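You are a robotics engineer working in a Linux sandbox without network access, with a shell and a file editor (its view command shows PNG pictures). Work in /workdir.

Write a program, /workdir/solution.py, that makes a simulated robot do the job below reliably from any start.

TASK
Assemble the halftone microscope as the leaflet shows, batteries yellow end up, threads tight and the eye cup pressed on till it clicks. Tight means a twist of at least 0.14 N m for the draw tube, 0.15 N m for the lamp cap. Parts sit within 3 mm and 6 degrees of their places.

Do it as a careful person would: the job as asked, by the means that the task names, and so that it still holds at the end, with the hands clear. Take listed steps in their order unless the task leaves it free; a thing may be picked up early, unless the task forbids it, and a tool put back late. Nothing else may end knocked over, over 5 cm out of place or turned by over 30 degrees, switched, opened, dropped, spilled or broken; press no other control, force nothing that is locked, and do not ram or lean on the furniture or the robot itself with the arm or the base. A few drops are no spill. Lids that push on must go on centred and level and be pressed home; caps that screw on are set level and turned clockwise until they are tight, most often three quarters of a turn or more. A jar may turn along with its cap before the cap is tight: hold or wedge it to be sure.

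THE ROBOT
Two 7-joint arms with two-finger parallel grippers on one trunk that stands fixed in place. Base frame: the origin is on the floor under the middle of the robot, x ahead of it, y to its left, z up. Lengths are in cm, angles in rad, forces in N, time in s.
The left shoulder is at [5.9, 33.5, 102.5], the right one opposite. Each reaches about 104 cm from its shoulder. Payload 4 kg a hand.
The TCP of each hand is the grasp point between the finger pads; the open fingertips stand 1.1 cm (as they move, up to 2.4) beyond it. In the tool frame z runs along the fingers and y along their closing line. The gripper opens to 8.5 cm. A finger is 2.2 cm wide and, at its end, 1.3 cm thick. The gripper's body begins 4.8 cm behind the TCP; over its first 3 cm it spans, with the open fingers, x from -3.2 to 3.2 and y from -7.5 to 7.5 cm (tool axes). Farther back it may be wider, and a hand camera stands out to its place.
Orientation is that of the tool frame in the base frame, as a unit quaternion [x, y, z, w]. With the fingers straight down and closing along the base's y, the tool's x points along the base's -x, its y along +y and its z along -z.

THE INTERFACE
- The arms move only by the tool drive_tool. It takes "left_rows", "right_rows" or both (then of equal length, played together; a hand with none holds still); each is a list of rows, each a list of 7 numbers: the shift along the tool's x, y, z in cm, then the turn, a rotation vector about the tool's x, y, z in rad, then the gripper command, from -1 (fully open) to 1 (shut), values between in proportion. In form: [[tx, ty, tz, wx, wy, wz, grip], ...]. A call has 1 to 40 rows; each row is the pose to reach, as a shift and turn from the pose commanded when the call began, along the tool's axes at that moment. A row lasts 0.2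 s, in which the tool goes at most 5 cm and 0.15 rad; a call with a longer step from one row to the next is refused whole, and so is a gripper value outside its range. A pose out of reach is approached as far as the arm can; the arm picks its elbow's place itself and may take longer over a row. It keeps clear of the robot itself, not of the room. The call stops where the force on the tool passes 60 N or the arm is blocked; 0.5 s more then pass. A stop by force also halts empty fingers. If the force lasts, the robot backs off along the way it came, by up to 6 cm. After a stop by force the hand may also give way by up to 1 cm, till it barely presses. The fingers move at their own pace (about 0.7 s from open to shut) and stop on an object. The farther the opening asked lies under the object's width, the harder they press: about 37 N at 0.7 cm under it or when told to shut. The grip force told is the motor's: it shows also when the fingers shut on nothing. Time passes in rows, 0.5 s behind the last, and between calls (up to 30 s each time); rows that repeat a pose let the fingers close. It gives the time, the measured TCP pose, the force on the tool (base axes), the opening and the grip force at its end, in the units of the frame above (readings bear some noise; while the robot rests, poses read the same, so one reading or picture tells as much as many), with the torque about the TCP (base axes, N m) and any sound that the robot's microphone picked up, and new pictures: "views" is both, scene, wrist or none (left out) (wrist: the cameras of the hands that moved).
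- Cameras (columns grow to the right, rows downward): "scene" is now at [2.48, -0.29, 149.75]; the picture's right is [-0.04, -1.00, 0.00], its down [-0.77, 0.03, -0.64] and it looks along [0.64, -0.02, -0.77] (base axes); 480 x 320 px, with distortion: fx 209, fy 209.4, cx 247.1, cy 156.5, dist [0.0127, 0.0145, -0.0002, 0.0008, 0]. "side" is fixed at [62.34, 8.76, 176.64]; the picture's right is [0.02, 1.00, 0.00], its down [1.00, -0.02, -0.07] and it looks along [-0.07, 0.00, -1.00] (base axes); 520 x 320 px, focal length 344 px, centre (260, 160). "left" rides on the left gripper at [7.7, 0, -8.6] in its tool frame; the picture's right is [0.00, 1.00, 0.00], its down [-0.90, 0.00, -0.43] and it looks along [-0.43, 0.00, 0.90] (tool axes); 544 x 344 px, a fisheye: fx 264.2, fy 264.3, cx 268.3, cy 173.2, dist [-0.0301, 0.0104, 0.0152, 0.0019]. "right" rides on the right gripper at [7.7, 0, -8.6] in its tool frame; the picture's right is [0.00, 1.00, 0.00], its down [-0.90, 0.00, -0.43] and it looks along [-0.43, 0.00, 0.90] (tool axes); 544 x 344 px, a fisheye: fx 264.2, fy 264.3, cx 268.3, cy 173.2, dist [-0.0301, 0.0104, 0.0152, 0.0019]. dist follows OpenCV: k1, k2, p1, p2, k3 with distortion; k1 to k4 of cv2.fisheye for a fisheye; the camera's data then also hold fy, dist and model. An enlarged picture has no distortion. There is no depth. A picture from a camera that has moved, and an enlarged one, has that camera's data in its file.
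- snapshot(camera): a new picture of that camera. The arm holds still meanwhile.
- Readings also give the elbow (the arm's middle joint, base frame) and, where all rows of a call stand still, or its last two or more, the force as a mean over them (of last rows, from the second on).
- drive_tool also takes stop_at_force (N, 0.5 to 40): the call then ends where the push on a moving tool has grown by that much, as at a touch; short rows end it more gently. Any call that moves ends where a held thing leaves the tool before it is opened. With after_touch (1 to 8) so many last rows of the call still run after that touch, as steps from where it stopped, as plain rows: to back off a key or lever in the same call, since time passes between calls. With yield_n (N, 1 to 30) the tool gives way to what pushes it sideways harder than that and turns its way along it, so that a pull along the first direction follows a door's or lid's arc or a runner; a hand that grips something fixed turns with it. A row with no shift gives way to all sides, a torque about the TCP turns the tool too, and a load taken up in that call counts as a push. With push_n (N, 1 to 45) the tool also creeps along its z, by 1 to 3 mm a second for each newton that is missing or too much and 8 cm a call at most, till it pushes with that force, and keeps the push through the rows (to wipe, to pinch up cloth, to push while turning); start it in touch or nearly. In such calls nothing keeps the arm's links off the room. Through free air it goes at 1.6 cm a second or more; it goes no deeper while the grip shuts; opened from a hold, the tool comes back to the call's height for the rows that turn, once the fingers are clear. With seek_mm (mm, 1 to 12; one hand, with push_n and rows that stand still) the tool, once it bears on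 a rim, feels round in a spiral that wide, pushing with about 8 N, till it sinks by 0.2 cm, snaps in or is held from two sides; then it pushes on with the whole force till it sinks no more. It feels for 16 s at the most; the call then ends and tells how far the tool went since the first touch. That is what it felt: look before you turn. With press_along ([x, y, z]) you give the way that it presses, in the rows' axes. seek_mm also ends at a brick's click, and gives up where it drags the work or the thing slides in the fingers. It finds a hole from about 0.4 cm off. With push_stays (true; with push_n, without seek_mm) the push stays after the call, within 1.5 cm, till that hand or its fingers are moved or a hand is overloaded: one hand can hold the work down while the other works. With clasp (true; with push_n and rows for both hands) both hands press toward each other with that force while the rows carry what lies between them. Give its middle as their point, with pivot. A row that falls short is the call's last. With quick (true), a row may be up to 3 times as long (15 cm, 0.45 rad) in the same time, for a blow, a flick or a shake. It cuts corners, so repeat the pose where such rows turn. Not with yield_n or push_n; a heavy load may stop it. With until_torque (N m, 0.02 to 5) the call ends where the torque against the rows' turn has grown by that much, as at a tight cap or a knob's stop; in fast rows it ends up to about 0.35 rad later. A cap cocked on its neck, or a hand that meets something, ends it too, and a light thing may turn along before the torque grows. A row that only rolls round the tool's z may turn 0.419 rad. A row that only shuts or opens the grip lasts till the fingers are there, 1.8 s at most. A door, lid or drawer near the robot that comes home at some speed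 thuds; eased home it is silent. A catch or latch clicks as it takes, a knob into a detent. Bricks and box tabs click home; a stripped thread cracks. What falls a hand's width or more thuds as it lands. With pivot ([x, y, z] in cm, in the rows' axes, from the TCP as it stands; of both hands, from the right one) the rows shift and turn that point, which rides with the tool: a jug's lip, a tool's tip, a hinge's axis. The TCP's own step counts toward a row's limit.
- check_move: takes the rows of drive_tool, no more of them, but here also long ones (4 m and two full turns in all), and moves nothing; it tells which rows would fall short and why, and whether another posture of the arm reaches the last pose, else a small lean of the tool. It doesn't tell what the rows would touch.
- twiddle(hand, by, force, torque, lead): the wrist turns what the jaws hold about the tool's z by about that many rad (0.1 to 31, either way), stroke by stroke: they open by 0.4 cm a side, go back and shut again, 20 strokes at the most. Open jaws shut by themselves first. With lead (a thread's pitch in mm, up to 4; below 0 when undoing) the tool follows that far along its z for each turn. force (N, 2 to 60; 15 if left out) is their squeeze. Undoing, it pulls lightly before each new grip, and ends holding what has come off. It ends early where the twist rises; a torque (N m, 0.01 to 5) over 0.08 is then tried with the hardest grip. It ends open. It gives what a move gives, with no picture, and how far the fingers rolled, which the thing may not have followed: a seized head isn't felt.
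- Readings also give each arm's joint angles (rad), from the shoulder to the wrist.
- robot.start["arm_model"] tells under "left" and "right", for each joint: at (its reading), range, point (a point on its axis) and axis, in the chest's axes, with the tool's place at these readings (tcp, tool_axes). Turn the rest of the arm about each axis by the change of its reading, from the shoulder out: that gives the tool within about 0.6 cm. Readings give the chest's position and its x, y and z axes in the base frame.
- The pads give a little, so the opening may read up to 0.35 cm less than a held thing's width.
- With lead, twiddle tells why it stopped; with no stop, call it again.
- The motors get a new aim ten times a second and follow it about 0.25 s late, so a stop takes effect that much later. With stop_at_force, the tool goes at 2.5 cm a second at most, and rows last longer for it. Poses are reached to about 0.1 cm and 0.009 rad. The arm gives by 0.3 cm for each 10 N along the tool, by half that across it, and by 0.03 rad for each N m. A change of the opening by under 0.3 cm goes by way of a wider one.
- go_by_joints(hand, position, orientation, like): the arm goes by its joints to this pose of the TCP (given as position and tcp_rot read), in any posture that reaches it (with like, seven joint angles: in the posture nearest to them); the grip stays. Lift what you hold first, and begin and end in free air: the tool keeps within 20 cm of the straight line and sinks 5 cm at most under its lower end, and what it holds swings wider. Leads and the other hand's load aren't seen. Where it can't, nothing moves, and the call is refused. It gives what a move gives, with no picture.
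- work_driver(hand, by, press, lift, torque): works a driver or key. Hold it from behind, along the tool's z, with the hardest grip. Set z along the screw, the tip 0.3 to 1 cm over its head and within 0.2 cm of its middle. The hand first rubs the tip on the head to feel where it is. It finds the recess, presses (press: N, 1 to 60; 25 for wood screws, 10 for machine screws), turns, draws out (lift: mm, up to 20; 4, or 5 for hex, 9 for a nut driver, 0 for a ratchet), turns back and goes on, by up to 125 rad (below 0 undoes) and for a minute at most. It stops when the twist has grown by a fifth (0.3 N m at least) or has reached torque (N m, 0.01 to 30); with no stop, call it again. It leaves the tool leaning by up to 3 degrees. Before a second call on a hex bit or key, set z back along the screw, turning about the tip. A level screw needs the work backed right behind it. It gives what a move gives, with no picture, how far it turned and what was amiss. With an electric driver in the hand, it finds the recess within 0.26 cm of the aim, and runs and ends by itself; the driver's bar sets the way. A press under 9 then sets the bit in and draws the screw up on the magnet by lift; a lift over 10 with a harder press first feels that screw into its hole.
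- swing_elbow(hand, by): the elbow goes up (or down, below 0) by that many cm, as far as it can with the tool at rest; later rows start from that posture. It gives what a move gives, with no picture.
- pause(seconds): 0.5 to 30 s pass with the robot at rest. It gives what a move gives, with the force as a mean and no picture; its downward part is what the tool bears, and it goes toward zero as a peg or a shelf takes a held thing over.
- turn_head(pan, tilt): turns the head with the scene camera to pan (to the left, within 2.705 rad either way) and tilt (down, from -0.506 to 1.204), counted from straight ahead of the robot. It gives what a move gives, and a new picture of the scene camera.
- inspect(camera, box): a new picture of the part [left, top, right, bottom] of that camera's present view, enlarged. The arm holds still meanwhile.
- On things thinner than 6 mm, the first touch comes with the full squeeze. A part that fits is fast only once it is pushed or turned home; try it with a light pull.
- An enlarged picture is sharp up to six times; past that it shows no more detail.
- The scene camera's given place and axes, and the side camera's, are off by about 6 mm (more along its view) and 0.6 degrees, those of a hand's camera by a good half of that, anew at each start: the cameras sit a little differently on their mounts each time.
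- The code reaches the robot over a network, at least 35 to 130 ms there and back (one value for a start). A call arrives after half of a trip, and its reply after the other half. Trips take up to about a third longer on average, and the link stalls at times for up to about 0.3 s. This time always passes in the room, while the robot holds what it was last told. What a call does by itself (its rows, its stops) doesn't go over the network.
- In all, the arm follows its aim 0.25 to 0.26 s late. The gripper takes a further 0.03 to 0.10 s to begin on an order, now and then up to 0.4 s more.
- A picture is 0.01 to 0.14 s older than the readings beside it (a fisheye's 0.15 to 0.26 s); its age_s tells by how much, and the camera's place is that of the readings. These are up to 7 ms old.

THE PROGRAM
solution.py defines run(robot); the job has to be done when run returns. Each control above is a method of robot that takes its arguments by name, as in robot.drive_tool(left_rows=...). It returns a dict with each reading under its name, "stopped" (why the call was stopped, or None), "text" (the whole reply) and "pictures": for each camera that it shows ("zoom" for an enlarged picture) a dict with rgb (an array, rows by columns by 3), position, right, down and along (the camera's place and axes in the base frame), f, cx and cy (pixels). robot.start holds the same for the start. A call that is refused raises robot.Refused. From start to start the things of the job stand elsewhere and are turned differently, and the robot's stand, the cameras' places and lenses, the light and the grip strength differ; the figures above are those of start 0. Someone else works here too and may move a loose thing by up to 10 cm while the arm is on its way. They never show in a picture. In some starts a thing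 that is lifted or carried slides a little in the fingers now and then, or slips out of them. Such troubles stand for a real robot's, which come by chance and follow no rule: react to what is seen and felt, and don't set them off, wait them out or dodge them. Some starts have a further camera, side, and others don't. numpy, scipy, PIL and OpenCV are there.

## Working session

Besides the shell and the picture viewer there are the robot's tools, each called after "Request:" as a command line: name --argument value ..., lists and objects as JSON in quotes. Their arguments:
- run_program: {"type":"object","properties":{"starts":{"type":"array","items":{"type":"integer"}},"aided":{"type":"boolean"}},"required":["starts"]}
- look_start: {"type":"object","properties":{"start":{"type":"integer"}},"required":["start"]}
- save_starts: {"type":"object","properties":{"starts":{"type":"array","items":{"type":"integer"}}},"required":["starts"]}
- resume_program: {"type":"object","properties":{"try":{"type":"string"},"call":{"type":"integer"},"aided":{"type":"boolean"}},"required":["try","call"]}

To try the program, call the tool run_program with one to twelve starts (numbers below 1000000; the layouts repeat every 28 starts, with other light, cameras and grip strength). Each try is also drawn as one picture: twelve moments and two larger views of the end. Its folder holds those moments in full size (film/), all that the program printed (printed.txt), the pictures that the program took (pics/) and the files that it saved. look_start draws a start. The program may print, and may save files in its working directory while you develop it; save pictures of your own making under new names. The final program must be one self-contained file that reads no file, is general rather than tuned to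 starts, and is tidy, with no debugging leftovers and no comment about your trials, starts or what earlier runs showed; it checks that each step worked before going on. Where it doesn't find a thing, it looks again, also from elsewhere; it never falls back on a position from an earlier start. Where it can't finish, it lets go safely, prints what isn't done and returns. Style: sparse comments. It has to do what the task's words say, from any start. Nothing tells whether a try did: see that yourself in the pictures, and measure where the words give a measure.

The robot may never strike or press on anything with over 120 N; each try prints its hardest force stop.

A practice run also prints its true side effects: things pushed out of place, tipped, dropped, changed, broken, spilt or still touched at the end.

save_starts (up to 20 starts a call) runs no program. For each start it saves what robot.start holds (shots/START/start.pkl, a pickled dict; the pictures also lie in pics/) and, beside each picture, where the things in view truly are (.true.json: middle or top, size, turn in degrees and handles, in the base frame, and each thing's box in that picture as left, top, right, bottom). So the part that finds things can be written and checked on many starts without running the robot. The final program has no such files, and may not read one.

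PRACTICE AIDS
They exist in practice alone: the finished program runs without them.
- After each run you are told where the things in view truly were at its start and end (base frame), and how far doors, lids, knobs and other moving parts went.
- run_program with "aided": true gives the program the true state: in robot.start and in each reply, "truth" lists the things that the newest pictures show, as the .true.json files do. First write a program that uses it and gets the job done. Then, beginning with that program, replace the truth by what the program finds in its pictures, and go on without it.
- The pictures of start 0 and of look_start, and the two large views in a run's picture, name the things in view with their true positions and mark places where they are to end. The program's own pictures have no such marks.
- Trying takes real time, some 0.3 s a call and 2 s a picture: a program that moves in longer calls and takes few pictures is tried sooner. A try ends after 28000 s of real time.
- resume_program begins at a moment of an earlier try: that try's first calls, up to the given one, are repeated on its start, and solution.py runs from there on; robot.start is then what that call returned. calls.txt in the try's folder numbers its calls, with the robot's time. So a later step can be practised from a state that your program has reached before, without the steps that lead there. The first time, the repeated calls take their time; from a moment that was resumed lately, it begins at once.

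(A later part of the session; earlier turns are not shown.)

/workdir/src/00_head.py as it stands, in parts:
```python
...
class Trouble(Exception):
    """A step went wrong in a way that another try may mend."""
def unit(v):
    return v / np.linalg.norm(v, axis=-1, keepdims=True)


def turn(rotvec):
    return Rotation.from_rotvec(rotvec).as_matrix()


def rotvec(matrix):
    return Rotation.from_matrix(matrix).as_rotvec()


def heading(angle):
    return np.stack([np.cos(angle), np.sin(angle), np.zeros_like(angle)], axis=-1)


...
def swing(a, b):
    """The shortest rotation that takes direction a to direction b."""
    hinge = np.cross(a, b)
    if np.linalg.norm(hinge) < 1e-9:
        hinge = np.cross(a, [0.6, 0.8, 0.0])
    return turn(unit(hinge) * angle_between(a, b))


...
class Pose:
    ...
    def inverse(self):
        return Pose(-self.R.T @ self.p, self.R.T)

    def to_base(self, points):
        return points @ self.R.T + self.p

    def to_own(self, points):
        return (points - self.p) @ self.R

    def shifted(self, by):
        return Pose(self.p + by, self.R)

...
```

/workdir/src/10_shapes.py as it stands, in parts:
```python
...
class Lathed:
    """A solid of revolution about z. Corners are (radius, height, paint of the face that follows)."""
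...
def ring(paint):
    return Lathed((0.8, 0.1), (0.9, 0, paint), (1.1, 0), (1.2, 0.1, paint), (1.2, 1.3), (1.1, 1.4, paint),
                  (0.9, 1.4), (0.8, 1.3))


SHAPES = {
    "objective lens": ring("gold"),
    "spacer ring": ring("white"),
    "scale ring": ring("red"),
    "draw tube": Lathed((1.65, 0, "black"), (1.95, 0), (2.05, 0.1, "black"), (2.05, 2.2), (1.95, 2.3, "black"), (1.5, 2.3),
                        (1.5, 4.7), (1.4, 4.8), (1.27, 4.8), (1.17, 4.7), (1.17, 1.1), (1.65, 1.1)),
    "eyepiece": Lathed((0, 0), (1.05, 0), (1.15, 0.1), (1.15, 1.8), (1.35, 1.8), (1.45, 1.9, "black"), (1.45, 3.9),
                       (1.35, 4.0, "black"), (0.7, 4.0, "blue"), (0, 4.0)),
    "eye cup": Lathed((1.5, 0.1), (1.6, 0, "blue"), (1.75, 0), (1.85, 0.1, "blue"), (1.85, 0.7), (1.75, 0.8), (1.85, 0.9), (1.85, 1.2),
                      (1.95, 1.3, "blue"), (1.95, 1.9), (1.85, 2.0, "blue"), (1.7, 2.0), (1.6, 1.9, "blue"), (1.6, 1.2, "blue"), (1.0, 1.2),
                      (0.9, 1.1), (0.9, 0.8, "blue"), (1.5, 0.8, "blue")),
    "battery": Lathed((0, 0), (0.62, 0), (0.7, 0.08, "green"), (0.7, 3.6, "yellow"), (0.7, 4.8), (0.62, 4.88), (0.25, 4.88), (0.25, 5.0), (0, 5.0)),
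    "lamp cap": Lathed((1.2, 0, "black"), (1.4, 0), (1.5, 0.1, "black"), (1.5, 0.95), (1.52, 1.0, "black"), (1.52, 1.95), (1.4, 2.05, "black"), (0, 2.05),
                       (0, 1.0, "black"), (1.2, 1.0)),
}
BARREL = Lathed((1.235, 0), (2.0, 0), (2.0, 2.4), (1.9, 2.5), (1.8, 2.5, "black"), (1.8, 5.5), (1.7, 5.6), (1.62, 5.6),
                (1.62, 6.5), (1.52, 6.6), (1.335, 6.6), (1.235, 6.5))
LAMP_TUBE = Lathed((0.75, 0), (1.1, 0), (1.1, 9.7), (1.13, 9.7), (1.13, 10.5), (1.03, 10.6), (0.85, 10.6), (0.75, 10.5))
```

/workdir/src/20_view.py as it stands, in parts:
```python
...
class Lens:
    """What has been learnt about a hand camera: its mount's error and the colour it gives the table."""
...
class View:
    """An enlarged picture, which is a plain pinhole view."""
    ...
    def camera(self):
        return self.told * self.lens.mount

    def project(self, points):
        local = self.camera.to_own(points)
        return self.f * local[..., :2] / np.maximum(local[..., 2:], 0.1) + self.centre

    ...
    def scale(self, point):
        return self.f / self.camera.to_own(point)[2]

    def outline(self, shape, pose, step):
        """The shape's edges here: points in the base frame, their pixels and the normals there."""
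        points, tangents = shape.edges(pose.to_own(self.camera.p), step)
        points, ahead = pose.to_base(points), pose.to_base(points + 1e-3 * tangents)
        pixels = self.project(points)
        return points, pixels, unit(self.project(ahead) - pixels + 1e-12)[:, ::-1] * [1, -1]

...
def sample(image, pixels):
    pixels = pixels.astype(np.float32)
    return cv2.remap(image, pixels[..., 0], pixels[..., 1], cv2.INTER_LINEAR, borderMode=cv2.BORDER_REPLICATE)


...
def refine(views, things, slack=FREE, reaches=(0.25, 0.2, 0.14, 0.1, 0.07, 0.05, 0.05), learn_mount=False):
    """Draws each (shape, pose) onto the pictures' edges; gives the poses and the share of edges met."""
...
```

Request:
run_program --starts '[0]'

```text
start 0: the program ran to its end; ended at 84 s after 65 calls; force stops 0; side effects: none; picture: runs/006_start0/film.png
truly, at the start (base frame, cm): microscope stand middle [67.7, -23.3, 79.8], turned -13.0 degrees; objective lens middle [51.9, 13.3, 75.2], turned -78.0 degrees; spacer ring middle [52.7, 30.5, 75.2], turned 87.0 degrees; scale ring middle [60.7, 5.6, 75.6], turned -105.0 degrees; eyepiece middle [63.7, 11.4, 76.9], turned -24.0 degrees; lamp battery middle [77.2, 29.6, 76.5], turned -90.0 degrees; lamp battery middle [66.1, 33.2, 76.5], turned 65.0 degrees; draw tube middle [75.7, 7.2, 76.9], turned -18.0 degrees; eye cup middle [54.6, -8.7, 75.0], turned 135.0 degrees; lamp cap middle [62.7, -4.1, 75.0], turned -82.0 degrees; microscope parts board middle [63.2, 15.1, 75.5], turned -89.0 degrees
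truly, at the end (base frame, cm): microscope stand middle [67.7, -23.3, 79.8], turned -13.0 degrees; objective lens middle [51.9, 13.3, 75.2], turned -78.0 degrees; spacer ring middle [52.7, 30.5, 75.2], turned 87.0 degrees; scale ring middle [60.7, 5.6, 75.6], turned -105.0 degrees; eyepiece middle [63.7, 11.4, 76.9], turned -24.0 degrees; lamp battery middle [77.2, 29.6, 76.5], turned -90.0 degrees; lamp battery middle [66.1, 33.2, 76.5], turned 65.0 degrees; draw tube middle [75.7, 7.2, 76.9], turned -18.0 degrees; eye cup middle [54.6, -8.7, 75.0], turned 135.0 degrees; lamp cap middle [62.7, -4.1, 75.0], turned -82.0 degrees; microscope parts board middle [63.2, 15.1, 75.5], turned -89.0 degrees; large printing plate middle [100.6, -47.5, 74.0], turned -90.0 degrees
opped in row 11 (right hand): the force on the tool changed by as much as was asked; the commanded pose now lies on the row's line, as far along as the tool got"]
[58.01, -40.04, 76.21] [0.2, 0.2, 0.8]
stopped right stopped in row 10 (right hand): the force on the tool changed by as much as was asked; the commanded pose now lies on the row's line, as far along as the tool got
touch 0.3 t 62.1 right [ 57.92 -39.88  76.35] rv [ 0.     0.002 -0.002] F [-0.6, -0.2, 1.1] T [0.01, -0.01, 0.0] w 3.04 0.0 ["right joints allow a turn about the tool's z of: [6.283, -0.524]", "stopped in row 10 (right hand): the force on the tool changed by as much as was asked; the commanded pose now lies on the row's line, as far along as the tool got"]
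[57.93, -39.89, 76.35] [0.4, 0.0, 0.7]
stopped right stopped in row 10 (right hand): the force on the tool changed by as much as was asked; the commanded pose now lies on the row's line, as far along as the tool got
touch 0.44 t 68.5 right [ 58.15 -40.09  76.41] rv [ 0.     0.    -0.002] F [0.3, 0.5, -0.5] T [0.01, 0.0, 0.02] w 2.45 0.1 ["right joints allow a turn about the tool's z of: [6.283, -0.524]", "stopped in row 10 (right hand): the force on the tool changed by as much as was asked; the commanded pose now lies on the row's line, as far along as the tool got"]
[58.15, -40.1, 76.41] [0.6, 0.3, 0.2]
stopped right stopped in row 10 (right hand): the force on the tool changed by as much as was asked; the commanded pose now lies on the row's line, as far along as the tool got
touch 0.67 t 75.1 right [ 58.06 -40.03  76.43] rv [0.002 0.002 0.006] F [-0.3, 0.0, 1.0] T [0.03, 0.01, -0.01] w 1.42 0.0 ["right joints allow a turn about the tool's z of: [6.283, -0.524]", "stopped in row 10 (right hand): the force on the tool changed by as much as was asked; the commanded pose now lies on the row's line, as far along as the tool got"]
[58.07, -40.02, 76.43] [-0.1, -0.2, -0.9]
stopped right stopped in row 10 (right hand): the force on the tool changed by as much as was asked; the commanded pose now lies on the row's line, as far along as the tool got
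touch 0.95 t 81.5 right [ 57.97 -40.06  76.42] rv [ 0.002  0.002 -0.002] F [0.1, 0.2, 0.3] T [0.01, 0.01, 0.01] w 0.26 0.0 ["right joints allow a turn about the tool's z of: [6.283, -0.524]", "stopped in row 10 (right hand): the force on the tool changed by as much as was asked; the commanded pose now lies on the row's line, as far along as the tool got"]
[57.98, -40.06, 76.42] [0.1, 0.1, 0.2]
```

```bash
cd /workdir; cut -c1-200 runs/006*/printed.txt | head -40
```

```text
 [ 0.  0. -3.] went [-0.05 -0.07 -3.1 ] err [-0.05 -0.07 -0.1 ] [-0.002  0.     0.   ] 
 [ 0.  0. -3.] went [-0.06  0.09 -2.94] err [-0.11  0.02 -0.04] [0. 0. 0.] 
 [0. 0. 3.] went [-0.03  0.06  2.92] err [-0.14  0.08 -0.12] [-0.002 -0.002 -0.   ] 
 [3. 0. 0.] went [ 3.05  0.11 -0.13] err [-0.09  0.19 -0.25] [0. 0. 0.] 
 [-3.  0.  0.] went [-3.07 -0.17  0.07] err [-0.16  0.02 -0.18] [-0.002 -0.002 -0.   ] 
 [0. 3. 0.] went [0.05 2.99 0.03] err [-0.11  0.01 -0.15] [-0.002 -0.002 -0.   ] 
 [ 0. -3.  0.] went [-0.02 -2.93  0.  ] err [-0.13  0.08 -0.15] [ 0.    -0.002 -0.   ] 
 [ 0.  0. -3.] went [-0.04 -0.02 -3.02] err [-0.17  0.06 -0.17] [0. 0. 0.] 
still [0. 0. 0.] went [0.01 0.   0.03] err [-0.16  0.06 -0.14] [ 0.    -0.002 -0.   ] 
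 [0.05 0.   0.  ] went [0. 0. 0.] err [-0.21  0.06 -0.14] [ 0.    -0.002 -0.   ] 
 [0.05 0.   0.  ] went [ 0.1  -0.01  0.  ] err [-0.16  0.05 -0.14] [ 0.    -0.002 -0.   ] 
 [0.05 0.   0.  ] went [ 0.11 -0.01  0.01] err [-0.1   0.04 -0.13] [ 0.    -0.002 -0.   ] 
 [0.05 0.   0.  ] went [-0.01  0.   -0.01] err [-0.16  0.04 -0.14] [ 0.    -0.002 -0.   ] 
 [0.05 0.   0.  ] went [ 0.11 -0.01  0.02] err [-0.1   0.03 -0.12] [ 0.    -0.002 -0.   ] 
 [-0.05  0.    0.  ] went [-0.09  0.01  0.  ] err [-0.14  0.04 -0.12] [ 0.    -0.002 -0.   ] 
 [-0.05  0.    0.  ] went [0.01 0.   0.01] err [-0.08  0.04 -0.11] [ 0.    -0.002 -0.   ] 
 [-0.05  0.    0.  ] went [-0.13 -0.02 -0.01] err [-0.16  0.02 -0.12] [ 0.    -0.002 -0.   ] 
 [-0.05  0.    0.  ] went [0.01 0.01 0.01] err [-0.1   0.03 -0.11] [ 0.    -0.002 -0.   ] 
 [-0.05  0.    0.  ] went [-0.09  0.02  0.  ] err [-0.14  0.05 -0.11] [ 0.    -0.002 -0.   ] 
 [0.   0.05 0.  ] went [-0.01  0.11  0.02] err [-0.15  0.11 -0.09] [ 0.    -0.002 -0.   ] 
 [0.   0.05 0.  ] went [ 0.   -0.01  0.01] err [-0.15  0.05 -0.08] [ 0.    -0.002 -0.   ] 
 [0.   0.05 0.  ] went [ 0.    0.   -0.01] err [-0.15  0.   -0.09] [ 0.    -0.002 -0.   ] 
 [0.   0.05 0.  ] went [0.   0.11 0.09] err [-0.15  0.06  0.  ] [ 0.    -0.002 -0.   ] 
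 [0.   0.05 0.  ] went [ 0.   -0.02  0.  ] err [-0.15 -0.01  0.  ] [ 0.    -0.002 -0.   ] 
 [ 0.   -0.05  0.  ] went [0. 0. 0.] err [-0.15  0.04  0.  ] [ 0.    -0.002 -0.   ] 
 [ 0.   -0.05  0.  ] went [ 0.   -0.11 -0.03] err [-0.15 -0.02 -0.03] [ 0.    -0.002 -0.   ] 
 [ 0.   -0.05  0.  ] went [0. 0. 0.] err [-0.15  0.03 -0.03] [ 0.    -0.002 -0.   ] 
 [ 0.   -0.05  0.  ] went [ 0.   0.  -0.1] err [-0.15  0.08 -0.13] [-0.002  0.     0.   ] 
 [ 0.   -0.05  0.  ] went [ 0.01 -0.08  0.01] err [-0.14  0.05 -0.12] [ 0.    -0.002 -0.   ] 
 [ 0.   0.  -0.5] went [ 0.02 -0.03 -0.47] err [-0.12  0.02 -0.09] [-0.002 -0.002 -0.   ] 
 [ 0.   0.  -0.5] went [-0.04 -0.01 -0.57] err [-0.16  0.01 -0.16] [-0.002 -0.002 -0.   ] 
 [ 0.   0.  -0.5] went [-0.06  0.03 -0.5 ] err [-0.22  0.04 -0.16] [0. 0. 0.] 
 [ 0.   0.  -0.5] went [-0.06  0.11 -0.44] err [-0.28  0.15 -0.1 ] [0. 0. 0.] 
 [0. 0. 0.] went [ 0.13 -0.13  0.  ] err [-0.15  0.02 -0.1 ] [-0.     0.003 -0.   ] 
 [0. 0. 0.] went [-0.02  0.01  0.01] err [-0.17  0.03 -0.09] [-0.    -0.002 -0.   ] 
 [0. 0. 0.] went [0.02 0.01 0.08] err [-0.15  0.04 -0.01] [-0.     0.001 -0.   ] 
stopped right stopped in row 17 (right hand): the force on the tool changed by as much as was asked; the commanded pose now lies on the row's line, as far along as the tool got
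touch -1 t 42.2 right [ 58.05 -40.02  75.07] rv [0.    0.002 0.   ] F [-0.6, 0.2, 0.1] T [-0.01, -0.02, 0.01] w 8.51 0.0 ["right joints allow a turn about the tool's z of: [6.283, -0.524]", "stopped i
[58.06, -40.02, 75.08] [0.0, -1.1, 0.8]
stopped right stopped in row 12 (right hand): the force on the tool changed by as much as was asked; the commanded pose now lies on the row's line, as far along as the tool got
```

```bash
cd /workdir; python3 - <<'EOF'
import re
s=open('src/10_shapes.py').read()
a=s.index('SHAPES = {')
s=s[:a]+'''SHAPES = {
    "objective lens": ring("gold"),
    "spacer ring": ring("white"),
    "scale ring": ring("red"),
    "draw tube": Lathed((1.7, 0, "black"), (1.95, 0), (2.05, 0.1, "black"), (2.05, 1.05, "black"), (2.05, 2.2),
                        (1.97, 2.28, "black"), (1.54, 2.28), (1.54, 4.7), (1.44, 4.8), (1.28, 4.8), (1.18, 4.7),
                        (1.18, 1.1), (1.7, 1.1)),
    "eyepiece": Lathed((0, 0), (1.05, 0), (1.15, 0.1), (1.15, 1.8), (1.35, 1.8), (1.45, 1.9, "black"), (1.45, 3.9),
                       (1.35, 4.0, "black"), (0.7, 4.0, "blue"), (0, 4.0)),
    "eye cup": Lathed((1.5, 0.1), (1.6, 0, "blue"), (1.77, 0), (1.87, 0.1, "blue"), (1.87, 0.7), (1.77, 0.8),
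                      (1.87, 0.9), (1.87, 1.2), (1.97, 1.3, "blue"), (1.97, 1.9), (1.87, 2.0, "blue"), (1.71, 2.0),
                      (1.61, 1.9, "blue"), (1.61, 1.2, "blue"), (1.06, 1.2), (0.96, 1.1), (0.96, 0.8, "blue"),
                      (1.5, 0.8, "blue")),
    "battery": Lathed((0, 0), (0.65, 0), (0.71, 0.06, "green"), (0.71, 3.58, "yellow"), (0.71, 4.82), (0.65, 4.88),
                      (0.26, 4.88), (0.26, 5.0), (0, 5.0)),
    "lamp cap": Lathed((1.2, 0, "black"), (1.42, 0), (1.5, 0.08, "black"), (1.5, 0.98, "black"), (1.52, 1.95),
                       (1.41, 2.05, "black"), (0, 2.05), (0, 1.0, "black"), (1.2, 1.0)),
}
BARREL = Lathed((1.235, 0), (2.0, 0), (2.0, 2.42), (1.92, 2.52), (1.8, 2.52, "black"), (1.8, 5.5), (1.71, 5.6),
                (1.62, 5.6), (1.62, 6.5), (1.51, 6.6), (1.335, 6.6), (1.235, 6.5))
LAMP_TUBE = Lathed((0.75, 0), (1.12, 0), (1.12, 9.8), (1.13, 10.5), (1.03, 10.6), (0.85, 10.6), (0.75, 10.5))


'''
open('src/10_shapes.py','w').write(s)
EOF
cat > src/25_match.py <<'EOF'
def ramp(x, zero, one):
    return np.clip((x - zero) / (one - zero), 0, 1)


def paint_maps(log, table_colour):
    """How well each pixel fits each paint, judged against the colour of the table cloth."""
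    tone = log - table_colour
    red, blue = tone[..., 0] - tone[..., 1], tone[..., 2] - tone[..., 1]
    return {}


class Evidence:
    """A small copy of a view round a point: edge directions and paints, to be matched with templates."""

    def __init__(self, view, point, span, density):
        self.view, self.zoom = view, density / view.scale(point)
        self.side = int(2 * span * density) | 1
        self.corner = view.project(point) - (self.side // 2) / self.zoom
        grid = self.corner + np.dstack(np.mgrid[:self.side, :self.side][::-1]) / self.zoom
        log = sample(cv2.GaussianBlur(view.log, (0, 0), max(0.6, 0.5 / self.zoom)), grid)
        inside = view.inside(grid)
        dx, dy = (cv2.Sobel(log, cv2.CV_32F, *order, scale=1 / 8) for order in ((1, 0), (0, 1)))
        xx, yy, xy = ((a * b).sum(axis=2) for a, b in ((dx, dx), (dy, dy), (dx, dy)))
        edges = np.dstack([xx - yy, 2 * xy]) * (inside / (xx + yy + 0.04 ** 2))[..., None]
        self.edges = cv2.GaussianBlur(edges.astype(np.float32), (0, 0), 0.6)
        self.paints = {paint: (fit * inside).astype(np.float32)
                       for paint, fit in paint_maps(log, view.lens.table_colour).items()}
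        self.step, self.density = 1.5 / density, density

    def match(self, image, offsets, values):
        half = int(np.abs(offsets).max()) + 2
        kernel = np.zeros((2 * half + 1, 2 * half + 1), np.float32)
        cells = np.rint(offsets).astype(int) + half
        np.add.at(kernel, (cells[:, 1], cells[:, 0]), values)
        return cv2.filter2D(image, -1, kernel, borderType=cv2.BORDER_CONSTANT)

    def scores(self, shape, pose):
        """The match of the shape, turned as in the pose, with its middle at each pixel."""
        middle = self.view.project(pose.p)
        _, pixels, normals = self.view.outline(shape, pose, self.step)
        offsets, (nx, ny) = (pixels - middle) * self.zoom, normals.T
        total = (self.match(self.edges[..., 0], offsets, nx * nx - ny * ny)
                 + self.match(self.edges[..., 1], offsets, 2 * nx * ny)) / len(pixels)
        patches = shape.patches(pose.to_own(self.view.camera.p), 2 * self.step) if self.paints else {}
        weights = {paint: np.sqrt(len(points)) for paint, points in patches.items() if len(points)}
        for paint, weight in weights.items():
            offsets = (self.view.project(pose.to_base(patches[paint])) - middle) * self.zoom
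            total += self.match(self.paints[paint], offsets, 0.5 / weight / sum(weights.values()))
        return total

    def pixels(self, points):
        return ((self.view.project(points) - self.corner) * self.zoom).astype(np.float32)


def directions(step, tilts=(0, np.pi)):
    """Axes spread evenly over a band of tilts from upright."""
    axes = []
    for tilt in np.linspace(*tilts, int(round((tilts[1] - tilts[0]) / step)) + 1):
        around = np.linspace(0, 2 * np.pi, int(2 * np.pi * np.sin(tilt) / step) + 1, endpoint=False)
        axes += list(np.sin(tilt) * heading(around) + np.cos(tilt) * UP)
    return axes


def depth_below(shape, axis):
    """How far the lowest point lies under the middle."""
    return float((shape.outline[:, 0] * np.hypot(*axis[:2]) - shape.outline[:, 1] * axis[2]).max())


def search(views, shape, near, reach, axes, floors):
    """The best (score, pose) for each axis, with the middle near a place and the lowest point on one of the floors."""
    density = 44 / shape.size
    evidence = [Evidence(view, near, reach + shape.size / 2 + 1, density) for view in views]
    steps = np.arange(-reach, reach + 1e-6, 0.8 / density)
    grid = np.stack(np.meshgrid(near[0] + steps, near[1] + steps, floors), axis=-1).reshape(len(steps), -1, 3)
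    found, pixels = [], {}
    for axis in axes:
        lift = round(depth_below(shape, axis), 2)
        if lift not in pixels:
            pixels[lift] = [e.pixels(grid + lift * UP) for e in evidence]
        pose = Pose(np.r_[near[:2], np.median(floors) + lift], swing(UP, axis))
        total = sum(sample(e.scores(shape, pose), at) for e, at in zip(evidence, pixels[lift])) / len(views)
        best = np.unravel_index(np.argmax(total), total.shape)
        found.append((float(total[best]), Pose(grid[best] + lift * UP, pose.R)))
    return sorted(found, key=lambda hit: -hit[0])


EOF
cat > src/30_hand.py <<'EOF'
# ---------------------------------------------------------------- hands

DOWN = np.diag([-1.0, 1.0, -1.0])
FULL_OPENING = 8.5
CAMERA = Pose(np.array([7.7, 0.0, -8.6]), np.array([[0, -0.9035, -0.4286], [1, 0, 0], [0, -0.4286, 0.9035]]))
FISHEYE_F, FISHEYE_CENTRE = 264.0, np.array([270.0, 172.0])


def tool_axes(yaw, lean=np.zeros(3)):
    """Fingers down and turned by yaw about the vertical, then leant by a level rotation vector."""
    return turn(lean) @ turn(yaw * UP) @ DOWN


def fingertip(opening):
    """How far the fingertips stand beyond the TCP."""
    return -3.27 + np.sqrt(5.7 ** 2 - (opening / 2 - 0.6) ** 2)


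class Hand:
    def __init__(self, robot, side, readings):
        self.robot, self.side, self.readings = robot, side, readings
        self.sign = 1 if side == "left" else -1
        self.lens = Lens()
        self.grip = 1.0 if self.read("finger_force") > 5 else 1 - 2 * min(self.opening / FULL_OPENING, 1)
        joints = np.array(robot.start["arm_model"][side]["point"])
        self.shoulder = joints[1] + readings["chest position"]

    def read(self, name):
        return self.readings[f"{self.side}_{name}"]

    @property
    def pose(self):
        return Pose(np.array(self.read("position"), float), Rotation.from_quat(self.read("tcp_rot")).as_matrix())

    @property
    def opening(self):
        return self.read("width")

    def call(self, control, **arguments):
        reply = getattr(self.robot, control)(**arguments)
        self.readings.update({key: value for key, value in reply.items() if key != "pictures"})
        return reply

    def yaw_and_lean(self, axes):
        """The yaw is given within the range that this wrist can turn through."""
        lean = swing(-UP, axes[:, 2])
        level = lean.T @ axes @ DOWN
        yaw = np.arctan2(level[1, 0], level[0, 0])
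        return self.sign * ((self.sign * yaw + 1.2) % (2 * np.pi) - 1.2), rotvec(lean)

    def between(self, start, goal, stride, twist):
        (yaw0, lean0), (yaw1, lean1) = self.yaw_and_lean(start.R), self.yaw_and_lean(goal.R)
        rotation = abs(yaw1 - yaw0) + np.linalg.norm(lean1 - lean0)
        count = int(max(np.linalg.norm(goal.p - start.p) / stride, rotation / twist)) + 1
        return [Pose(start.p + s * (goal.p - start.p), tool_axes(yaw0 + s * (yaw1 - yaw0), lean0 + s * (lean1 - lean0)))
                for s in np.arange(1, count + 1) / count]

    def trace(self, goals, stride, twist):
        poses = [self.pose]
        for goal in goals:
            poses += self.between(poses[-1], goal, stride, twist)
        return poses[1:]

    def rows(self, poses):
        back = self.pose.inverse()
        return [[*map(float, step.p), *map(float, rotvec(step.R)), self.grip] for step in (back * p for p in poses)]

    def drive(self, rows, **options):
        return self.call("drive_tool", **{f"{self.side}_rows": rows}, **options)

    def can_reach(self, *goals):
        rows = self.rows(self.trace(goals, 100, 0.8))
        try:
            return "every row is in reach" in self.robot.check_move(**{f"{self.side}_rows": rows})["text"]
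        except self.robot.Refused:
            return False

    def move(self, *goals, stride=3.5, twist=0.13):
        """Goes through the poses in free air."""
        poses = self.trace(goals, stride, twist)
        while poses:
            count = next((k for k, pose in enumerate(poses[:40]) if np.linalg.norm(rotvec(self.pose.R.T @ pose.R)) > 2.8), 40)
            reply = self.drive(self.rows(poses[:count]))
            last, poses = poses[:count][-1], poses[count:]
            if reply["stopped"] or np.linalg.norm(self.pose.p - last.p) > 1.5:
                raise Trouble(f"the {self.side} hand did not get where it was sent: {reply['stopped']}")

    def shift(self, by, stride=1.0, **options):
        """A straight move from the commanded pose; tells whether it was stopped."""
        count = int(np.linalg.norm(by) / stride) + 1
        step = self.pose.R.T @ by / count
        return self.drive([[*map(float, k * step), 0, 0, 0, self.grip] for k in range(1, count + 1)], **options)["stopped"]

    def settle(self, goal, tolerance=0.04):
        """Works off the arm's small level error. The arm only answers to a step of some size, so each one has a hop."""
        for _ in range(6):
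            pose = self.pose
            if np.hypot(*(goal.p - pose.p)[:2]) < tolerance and np.linalg.norm(rotvec(pose.R.T @ goal.R)) < 0.008:
                return
            self.drive(self.rows([goal.shifted(0.3 * UP), goal]))

    def set_opening(self, opening):
        self.grip = float(1 - 2 * np.clip(opening / FULL_OPENING, 0, 1))
        self.drive([[0, 0, 0, 0, 0, 0, self.grip]])

    def picture(self, point, span):
        """An enlarged view of a ball of that radius round the point."""
        local = (self.pose * CAMERA).to_own(point)
        off_axis = np.arctan2(np.hypot(*local[:2]), local[2])
        middle = FISHEYE_CENTRE + FISHEYE_F * off_axis * unit(local[:2] + 1e-9)
        half = max(45.0, FISHEYE_F * np.arctan(span / np.linalg.norm(local)))
        box = np.clip(np.r_[middle - half, middle + half], 0, [544, 344, 544, 344])
        reply = self.robot.inspect(camera=self.side, box=[int(b) for b in box])
        return View(reply["pictures"]["zoom"], self.lens)


def looking_at(point, yaw, pitch, distance):
    """The tool pose whose camera looks at the point, at that pitch from straight down."""
    axes = tool_axes(yaw, (pitch - 0.443) * heading(yaw - np.pi / 2))
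    return Pose(point - axes @ (distance * CAMERA.axis + CAMERA.p), axes)


EOF
cat > dev/dbg.py <<'EOF'
import pickle, time
np.set_printoptions(precision=3, suppress=True, linewidth=170)
def st(h,tag=''):
    r=h.readings; yaw,lean=h.yaw_and_lean(h.pose.R)
    ex=[l for l in r['text'].split('\n') if not l.startswith(('left_','right_','time_s','chest','head','left joints','right joints'))]
    print(tag,'t',r['time_s'],h.pose.p,'yaw %.3f'%yaw,lean[:2],'F',h.read('ft_force'),'T',h.read('torque'),'w',h.opening,h.read('finger_force'),ex or '')
def tru(r,name): return [t for t in r['truth'] if name in t['name']]
SHOTS=[]
def keep(tag,views,things):
    for v in views:
        im=(255*(v.rgb/255.)**0.7).astype(np.uint8)
        for sh,po in things:
            _,px,_=v.outline(sh,po,0.08)
            q=np.rint(px[v.inside(px)]).astype(int); im[q[:,1],q[:,0]]=(0,255,0)
        SHOTS.append(tag); cv2.imwrite('fit_%02d_%s.jpg'%(len(SHOTS),tag.replace(' ','_')),im[...,::-1])
EOF
cat > dev/x1.py <<'EOF'
def calib_true(h,T):
    s=T['microscope stand'][0]; c=np.array(s['centre']); d=heading(np.radians(s['yaw']))
    things=[(BARREL,Pose(np.r_[(c-2.8*d)[:2],78.3])),(LAMP_TUBE,Pose(np.r_[(c+4.2*d)[:2],80.3]))]
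    P=np.r_[(c+0.7*d)[:2],82.5]; vs=[]
    for yaw,pitch,dist in ((0,0.8,25),(0,0.45,24),(-1.5,0.45,24),(-3.0,0.45,24)):
        h.move(looking_at(P,yaw,pitch,dist)); h.shift(np.zeros(3)); vs.append(h.picture(P,6.5))
    px=[]
    for v in vs:
        for sh,po in things:
            e=Evidence(v,po.p,8,14); sc=e.scores(sh,po); m=e.side//2; sc=sc[m-12:m+13,m-12:m+13]
            k=np.unravel_index(sc.argmax(),sc.shape); px.append(v.project(po.p)+(np.array(k[::-1])-12)/e.zoom)
    def f(x):
        h.lens.mount=Pose(x[:3],turn(x[3:6]))
        return np.r_[np.concatenate([(v.project(po.p+x[6:9])-px[2*i+j])/2 for i,v in enumerate(vs) for j,(sh,po) in enumerate(things)]),x[:3]/0.3,x[3:6]/0.006,x[6:]/0.3]
    x=least_squares(f,np.zeros(9),loss='soft_l1').x; print(x,f(x))
    po,q=refine(vs,[(sh,p.shifted(x[6:9])) for sh,p in things],LEVEL,learn_mount=True)
    print('stand',po[0].p,po[1].p,np.linalg.norm((po[0].p-po[1].p)[:2]),q,h.lens.mount.p,rotvec(h.lens.mount.R))
    keep('stand',vs,[(BARREL,po[0]),(LAMP_TUBE,po[1])])
    return po
def locate_true(h,name,c):
    sh=SHAPES[name]; vs=[]; c=np.array(c)
    for yaw in (0,-1.0):
        h.move(looking_at(c,yaw,0.6,29)); h.shift(np.zeros(3)); vs.append(h.picture(c,4))
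    t=time.time()
    hits=search(vs,sh,c,1.0,directions(0.17,(0,0.7)),np.arange(73.7,75.2,0.15))
    po,q=refine(vs,[(sh,hits[0][1])]); print(name,'score',hits[0][0],po[0].p,po[0].axis,q,'true',c,time.time()-t)
    keep(name,vs,[(sh,po[0])])
    return po[0]
HOLD={'objective lens':0.7,'spacer ring':0.7,'scale ring':0.7,'draw tube':2.0,'eyepiece':1.8,'eye cup':0.8,'battery':1.8,'lamp cap':1.05}
def take(h,name,po,yaw=-0.3):
    sh=SHAPES[name]; w=3.08 if name=='draw tube' else 2*sh.radius
    R=tool_axes(yaw,rotvec(swing(UP,po.axis)))
    g=Pose(po.p+po.axis*(sh.height/2-HOLD[name]+fingertip(w)),R)
    h.grip=1-2*(w+1.5)/8.5
    h.move(Pose(np.r_[g.p[:2]+4*po.axis[:2],92],R),g.shifted(4*po.axis)); h.move(g,stride=1); h.settle(g,0.08)
    h.set_opening(0); st(h,'shut')
    held=h.pose.inverse()*po
    h.shift(3*UP); h.move(Pose(np.r_[h.pose.p[:2],95],h.pose.R))
    return held
def in_hand(h,name,held):
    sh=SHAPES[name]; v=h.picture((h.pose*held).p,3.2)
    po,q=refine([v],[(sh,h.pose*held)]); new=h.pose.inverse()*po[0]
    print('held',name,held.p,held.axis,'->',new.p,new.axis,q); keep('held '+name,[v],[(sh,po[0])])
    return new
def above(held,target,yaw):
    R=tool_axes(yaw); R=swing(R@held.axis,UP)@R
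    return Pose(target-R@held.p,R)
def run(robot):
    rd=dict(robot.start); L=Hand(robot,'left',rd); h=Hand(robot,'right',rd)
    T={}
    for t in robot.start['truth']: T.setdefault(t['name'],[]).append(t)
    h.lens.table_colour=np.zeros(3)
    L.move(Pose(np.array([38,50,105.]),DOWN))
    bar,lamp=calib_true(h,T); top=bar.p+3.3*UP
    for name in ('objective lens','spacer ring','scale ring','draw tube'):
        sh=SHAPES[name]
        po=locate_true(h,name,T[name][0]['centre']); held=take(h,name,po)
        d=lamp.p-bar.p; yaw=-((-np.arctan2(d[1],d[0])+0.3)%np.pi-0.3)
        if name=='draw tube': yaw=0
        h.move(above(held,top+(sh.height/2+8)*UP,yaw)); h.shift(np.zeros(3))
        held=in_hand(h,name,held)
        g=above(held,top+(sh.height/2+0.4)*UP,yaw); h.move(g,stride=1.5); h.settle(g); print('err',h.pose.p-g.p)
        if name=='draw tube': break
        for k in range(3):
            s=h.shift(-0.33*UP,0.15,stop_at_force=3); st(h,'down'); print('   bottom',(h.pose*held).p-sh.height/2*UP-top)
            if s: break
        h.set_opening(3.6); st(h,'open'); h.shift(8*UP,3)
        h.picture(top,3); print(tru(robot.snapshot(camera='right'),name))
    s=h.shift(-1.5*UP,0.15,stop_at_force=4); st(h,'down'); print('   bottom',(h.pose*held).p-sh.height/2*UP-top)
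    pickle.dump(dict(mount=(h.lens.mount.p,h.lens.mount.R),bar=bar.p,lamp=lamp.p,held=(held.p,held.R)),open('state.pkl','wb'))
EOF
cat src/*.py dev/dbg.py dev/x1.py > solution.py
```

```text
(no output)
```

Request:
run_program --starts '[4]' --aided true

```text
start 4: the program crashed; ended at 12 s after 8 calls; force stops 0; side effects: none; picture: runs/007_start4/film.png
truly, at the start (base frame, cm): microscope stand middle [60.2, -41.6, 79.8], turned 50.0 degrees; objective lens middle [48.8, -18.4, 74.7], turned -34.0 degrees; spacer ring middle [57.6, -22.9, 74.7], turned -80.0 degrees; scale ring middle [54.6, 6.8, 75.6], turned 89.0 degrees; eyepiece middle [62.7, -18.2, 76.0], turned -37.0 degrees; lamp battery middle [71.5, -6.4, 76.5], turned 51.0 degrees; lamp battery middle [71.0, -24.6, 76.5], turned -57.0 degrees; draw tube middle [76.8, -30.9, 76.4], turned -42.0 degrees; eye cup middle [47.6, 4.1, 75.6], turned 162.0 degrees; lamp cap middle [47.1, -13.3, 75.5], turned 162.0 degrees; microscope parts board middle [59.0, -1.0, 75.5], turned -90.0 degrees
truly, at the end (base frame, cm): microscope stand middle [60.2, -41.6, 79.8], turned 50.0 degrees; objective lens middle [48.8, -18.4, 74.7], turned -34.0 degrees; spacer ring middle [57.6, -22.9, 74.7], turned -80.0 degrees; scale ring middle [54.6, 6.8, 75.6], turned 89.0 degrees; eyepiece middle [62.7, -18.2, 76.0], turned -37.0 degrees; lamp battery middle [71.5, -6.4, 76.5], turned 51.0 degrees; lamp battery middle [71.0, -24.6, 76.5], turned -57.0 degrees; draw tube middle [76.8, -30.9, 76.4], turned -42.0 degrees; eye cup middle [47.6, 4.1, 75.6], turned 162.0 degrees; lamp cap middle [47.1, -13.3, 75.5], turned 162.0 degrees; microscope parts board middle [59.0, -1.0,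 75.5], turned -90.0 degrees
Traceback (most recent call last):
  File "solution.py", line 555, in run
    bar,lamp=calib_true(h,T); top=bar.p+3.3*UP
             ~~~~~~~~~~^^^^^
  File "solution.py", line 507, in calib_true
    h.move(looking_at(P,yaw,pitch,dist)); h.shift(np.zeros(3)); vs.append(h.picture(P,6.5))
    ~~~~~~^^^^^^^^^^^^^^^^^^^^^^^^^^^^^^
  File "solution.py", line 450, in move
    raise Trouble(f"the {self.side} hand did not get where it was sent: {reply['stopped']}")
<run_path>.Trouble: the right hand did not get where it was sent: None
```

```bash
cd /workdir; cat runs/007*/calls.txt; cat >> dev/dbg.py <<'EOF'
_call=Hand.call
def _logged(self,control,**a):
    r=_call(self,control,**a)
    ex=[l for l in r['text'].split('\n') if not l.startswith(('left_','right_','time_s','chest','head','left joints','right joints'))]
    if ex: print('   !',r['time_s'],self.side,control,[e[:230] for e in ex],r.get(self.side+'_joint angles') if 'reach' in r['text'] else '')
    return r
Hand.call=_logged
EOF
sed -i 's/(-3.0,0.45,24)/(-2.8,0.4,24)/' dev/x1.py; cat src/*.py dev/dbg.py dev/x1.py > solution.py
```

```text
1 4.7 s drive_tool
2 6.3 s drive_tool
3 7.0 s drive_tool
4 7.1 s inspect
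5 8.4 s drive_tool
6 9.2 s drive_tool
7 9.3 s inspect
8 12.1 s drive_tool
```

Request:
run_program --starts '[4]' --aided true

```text
start 4: the program crashed; ended at 12 s after 8 calls; force stops 0; side effects: none; picture: runs/008_start4/film.png
truly, at the start (base frame, cm): microscope stand middle [60.2, -41.6, 79.8], turned 50.0 degrees; objective lens middle [48.8, -18.4, 74.7], turned -34.0 degrees; spacer ring middle [57.6, -22.9, 74.7], turned -80.0 degrees; scale ring middle [54.6, 6.8, 75.6], turned 89.0 degrees; eyepiece middle [62.7, -18.2, 76.0], turned -37.0 degrees; lamp battery middle [71.5, -6.4, 76.5], turned 51.0 degrees; lamp battery middle [71.0, -24.6, 76.5], turned -57.0 degrees; draw tube middle [76.8, -30.9, 76.4], turned -42.0 degrees; eye cup middle [47.6, 4.1, 75.6], turned 162.0 degrees; lamp cap middle [47.1, -13.3, 75.5], turned 162.0 degrees; microscope parts board middle [59.0, -1.0, 75.5], turned -90.0 degrees
truly, at the end (base frame, cm): microscope stand middle [60.2, -41.6, 79.8], turned 50.0 degrees; objective lens middle [48.8, -18.4, 74.7], turned -34.0 degrees; spacer ring middle [57.6, -22.9, 74.7], turned -80.0 degrees; scale ring middle [54.6, 6.8, 75.6], turned 89.0 degrees; eyepiece middle [62.7, -18.2, 76.0], turned -37.0 degrees; lamp battery middle [71.5, -6.4, 76.5], turned 51.0 degrees; lamp battery middle [71.0, -24.6, 76.5], turned -57.0 degrees; draw tube middle [76.8, -30.9, 76.4], turned -42.0 degrees; eye cup middle [47.6, 4.1, 75.6], turned 162.0 degrees; lamp cap middle [47.1, -13.3, 75.5], turned 162.0 degrees; microscope parts board middle [59.0, -1.0, 75.5], turned -90.0 degrees
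   ! 11.7 right drive_tool ['right hand out of reach, approached as far as the arm can: row 8 (row 8: joint 6, 7 at its end (1 is at the shoulder); short by 0.4 cm and 0.105 rad)'] [0.459, 1.309, 2.005, 1.335, -1.396, 2.039, -3.061]
Traceback (most recent call last):
  File "solution.py", line 562, in run
    bar,lamp=calib_true(h,T); top=bar.p+3.3*UP
             ~~~~~~~~~~^^^^^
  File "solution.py", line 514, in calib_true
    h.move(looking_at(P,yaw,pitch,dist)); h.shift(np.zeros(3)); vs.append(h.picture(P,6.5))
    ~~~~~~^^^^^^^^^^^^^^^^^^^^^^^^^^^^^^
  File "solution.py", line 450, in move
    raise Trouble(f"the {self.side} hand did not get where it was sent: {reply['stopped']}")
<run_path>.Trouble: the right hand did not get where it was sent: None
```

```bash
cd /workdir; python3 - <<'EOF'
import pickle,numpy as np
np.set_printoptions(precision=2, suppress=True, linewidth=200)
for s in list(range(20))+[28,29,30,56,57]:
    st=pickle.load(open(f'shots/{s}/start.pkl','rb'))
    print(s,*[np.array(st[h+k]) for h in('left','right') for k in('_joint angles','_elbow')],np.array(st['right_tcp_rot']),np.array(st['left_tcp_rot']))
EOF
```

```text
0 [-0.27  0.5  -0.86  1.41  0.38  1.41  2.55] [ 24.59  39.04 139.5 ] [-0.31  0.33 -0.99  1.47  0.28  1.49  2.47] [ 18.3  -37.77 142.49] [0. 1. 0. 0.] [0. 1. 0. 0.]
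1 [-0.61  0.44 -1.14  1.44  0.4   1.51  2.62] [ 19.9   43.69 140.77] [-0.39  0.58 -1.04  1.53  0.51  1.32  2.44] [ 26.34 -42.22 138.25] [0. 1. 0. 0.] [0. 1. 0. 0.]
2 [-0.01  0.54 -0.64  1.3   0.31  1.4   2.53] [ 27.18  33.93 139.07] [-0.37  0.52 -0.99  1.44  0.44  1.42  2.51] [ 24.74 -40.96 139.18] [0. 1. 0. 0.] [0. 1. 0. 0.]
3 [-0.24  0.45 -0.78  1.36  0.31  1.46  2.62] [ 23.29  37.86 140.57] [-0.71  0.55 -1.38  1.46  0.54  1.57  2.5 ] [ 21.69 -47.78 138.7 ] [0. 1. 0. 0.] [0. 1. 0. 0.]
4 [ 0.62  0.78 -0.11  0.64  0.08  1.73  2.46] [ 30.41  16.37 132.2 ] [ 0.12  0.43  0.73  1.43 -0.29  1.39 -2.52] [ 24.06 -31.71 140.4 ] [0. 1. 0. 0.] [0. 1. 0. 0.]
5 [-0.03  0.47  0.71  1.43 -0.31  1.36 -2.39] [ 25.54  34.2  139.88] [ 0.42  0.3   0.93  1.58 -0.24  1.39 -2.61] [ 17.97 -28.46 142.78] [0. 1. 0. 0.] [0. 1. 0. 0.]
6 [ 0.1   0.36 -0.58  1.42  0.19  1.42  2.47] [ 20.59  31.86 142.01] [-0.73  0.62 -1.35  1.47  0.61  1.52  2.54] [ 23.21 -49.87 136.92] [0. 1. 0. 0.] [0. 1. 0. 0.]
7 [-0.17  0.28 -0.41  1.5   0.12  1.38  2.89] [ 17.23  35.43 142.8 ] [ 0.02  0.58 -0.65  1.3   0.35  1.38  2.48] [ 28.69 -33.29 137.89] [0. 1. 0. 0.] [0. 1. 0. 0.]
8 [ 0.75  0.35 -0.04  1.46  0.02  1.33  2.34] [ 16.82  23.63 142.29] [ 0.43  0.26  1.02  1.5  -0.22  1.5  -2.55] [ 16.23 -29.01 142.9 ] [ 0.  1. -0.  0.] [0. 1. 0. 0.]
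9 [-0.14  0.45  0.58  1.42 -0.25  1.35 -2.41] [ 24.07  36.38 140.31] [ 0.57  0.48  1.2   1.48 -0.45  1.48 -2.51] [ 23.69 -23.13 139.29] [0. 1. 0. 0.] [0. 1. 0. 0.]
10 [-0.21  0.46 -0.69  1.51  0.29  1.28  2.63] [ 23.72  37.46 140.35] [-0.18  0.54 -0.81  1.4   0.39  1.37  2.5 ] [ 26.64 -37.5  138.95] [0. 1. 0. 0.] [0. 1. 0. 0.]
11 [-0.13  0.53 -0.73  1.4   0.35  1.34  2.52] [ 26.48  36.34 138.9 ] [-0.43  0.58 -1.15  1.43  0.53  1.46  2.43] [ 26.14 -43.13 137.78] [0. 1. 0. 0.] [0. 1. 0. 0.]
12 [ 0.23  0.33 -0.39  1.35  0.13  1.48  2.52] [ 19.56  30.37 142.35] [-0.78  0.64 -1.5   1.58  0.64  1.52  2.4 ] [ 22.79 -51.25 136.33] [0. 1. 0. 0.] [0. 1. 0. 0.]
13 [ 0.06  0.29 -0.53  1.4   0.14  1.5   2.56] [ 17.54  32.83 143.08] [-0.27  0.26 -0.82  1.53  0.19  1.43  2.58] [ 15.87 -36.26 143.14] [0. 1. 0. 0.] [0. 1. 0. 0.]
14 [ 0.08  0.35 -0.59  1.39  0.19  1.46  2.47] [ 20.4   32.6  142.16] [-0.55  0.65 -1.33  1.51  0.64  1.47  2.35] [ 27.05 -46.98 136.23] [0. 1. 0. 0.] [0. 1. 0. 0.]
15 [ 0.    0.31 -0.62  1.42  0.18  1.47  2.52] [ 18.59  33.91 142.78] [-0.39  0.23 -0.9   1.55  0.18  1.45  2.62] [ 14.22 -37.19 143.3 ] [0. 1. 0. 0.] [0. 1. 0. 0.]
16 [ 0.58  0.34 -0.27  1.43  0.09  1.39  2.29] [ 17.81  26.05 142.07] [ 0.53  0.39  1.06  1.38 -0.34  1.56 -2.64] [ 20.66 -25.41 141.23] [0. 1. 0. 0.] [0. 1. 0. 0.]
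17 [ 0.22  0.37 -0.46  1.38  0.16  1.43  2.47] [ 20.77  30.15 141.67] [-0.73  0.51 -1.37  1.43  0.5   1.59  2.55] [ 19.92 -47.24 139.65] [0. 1. 0. 0.] [0. 1. 0. 0.]
18 [-0.24  0.41 -1.05  1.43  0.36  1.5   2.35] [ 21.6   38.07 141.14] [-0.61  0.57 -1.28  1.51  0.55  1.46  2.46] [ 23.69 -46.54 138.12] [0. 1. 0. 0.] [0. 1. 0. 0.]
19 [ 0.11  0.52 -0.48  1.25  0.24  1.42  2.57] [ 26.75  31.35 138.87] [-0.82  0.66 -1.54  1.61  0.66  1.52  2.39] [ 22.42 -52.2  136.  ] [0. 1. 0. 0.] [0. 1. 0. 0.]
28 [ 0.06  0.26 -0.47  1.49  0.12  1.42  2.61] [ 16.69  33.02 143.31] [-0.46  0.58 -1.11  1.54  0.53  1.35  2.44] [ 25.68 -43.69 137.98] [0. 1. 0. 0.] [0. 1. 0. 0.]
29 [-0.02  0.37 -0.39  1.39  0.14  1.41  2.77] [ 21.08  33.73 141.6 ] [-0.41  0.55 -1.11  1.4   0.49  1.49  2.46] [ 25.58 -42.4  138.67] [0. 1. 0. 0.] [0. 1. 0. 0.]
30 [-0.07  0.48 -0.64  1.33  0.28  1.42  2.59] [ 25.12  35.13 140.02] [-0.52  0.56 -1.21  1.46  0.53  1.48  2.46] [ 24.57 -44.98 138.07] [0. 1. 0. 0.] [0. 1. 0. 0.]
56 [-0.1   0.36 -0.43  1.5   0.15  1.31  2.79] [ 20.39  34.92 142.07] [-0.18  0.53 -0.83  1.33  0.38  1.45  2.51] [ 26.23 -37.58 139.11] [0. 1. 0. 0.] [0. 1. 0. 0.]
57 [-0.28  0.39 -0.69  1.5   0.25  1.34  2.71] [ 20.94  37.87 141.61] [ 0.    0.6  -0.7   1.33  0.38  1.34  2.44] [ 29.64 -33.58 137.37] [0. 1. 0. 0.] [0. 1. 0. 0.]
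```

```bash
cd /workdir; python3 - <<'EOF'
s=open('src/30_hand.py').read()
a=s.index('    def yaw_and_lean'); b=s.index('        rotation = abs(yaw1')
s=s[:a]+'''    def bearing(self, point):
        return float(np.arctan2(point[1] - self.shoulder[1], point[0] - self.shoulder[0]))

    def yaw_and_lean(self, pose):
        """The yaw is given within the range that this wrist can turn through."""
        lean = swing(-UP, pose.axis)
        level = lean.T @ pose.R @ DOWN
        stop = self.bearing(pose.p) - self.sign * 0.45
        yaw = np.arctan2(level[1, 0], level[0, 0])
        return stop + self.sign * (self.sign * (yaw - stop) % (2 * np.pi)), rotvec(lean)

    def unwind(self, position):
        """Goes by the joints into the posture that the work is planned for."""
        axes = tool_axes(self.bearing(position) + self.sign * 0.5)
        self.call("go_by_joints", hand=self.side, position=[float(x) for x in position], like=EASY_POSTURE,
                  orientation=Rotation.from_matrix(axes).as_quat().tolist())

    def between(self, start, goal, stride, twist):
        (yaw0, lean0), (yaw1, lean1) = self.yaw_and_lean(start), self.yaw_and_lean(goal)
'''+s[b:]
s=s.replace("FULL_OPENING = 8.5\n","FULL_OPENING = 8.5\nEASY_POSTURE = [-0.3, 0.4, -0.8, 1.45, 0.3, 1.45, 2.2]\n")
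open('src/30_hand.py','w').write(s)
s=open('dev/dbg.py').read().replace('yaw_and_lean(h.pose.R)','yaw_and_lean(h.pose)'); open('dev/dbg.py','w').write(s)
s=open('dev/x1.py').read().replace("L.move(Pose(np.array([38,50,105.]),DOWN))","L.unwind(np.array([42,45,106.])); h.unwind(np.array([48,-30,106.])); print(rd['left_joint angles'],rd['right_joint angles'])")
s=s.replace("h.move(looking_at(P,yaw,","h.move(looking_at(P,h.bearing(P)-0.2+yaw,").replace("h.move(looking_at(c,yaw,","h.move(looking_at(c,h.bearing(c)-0.2+yaw,").replace("R=tool_axes(yaw,rotvec","R=tool_axes(h.bearing(po.p)+yaw,rotvec")
s=s.replace("+0.3)%np.pi-0.3)","-0.3)%np.pi+0.3)").replace("yaw=0\n","yaw=h.bearing(top)-0.1\n")
open('dev/x1.py','w').write(s)
EOF
cat src/*.py dev/dbg.py dev/x1.py > solution.py
```

```text
(no output)
```

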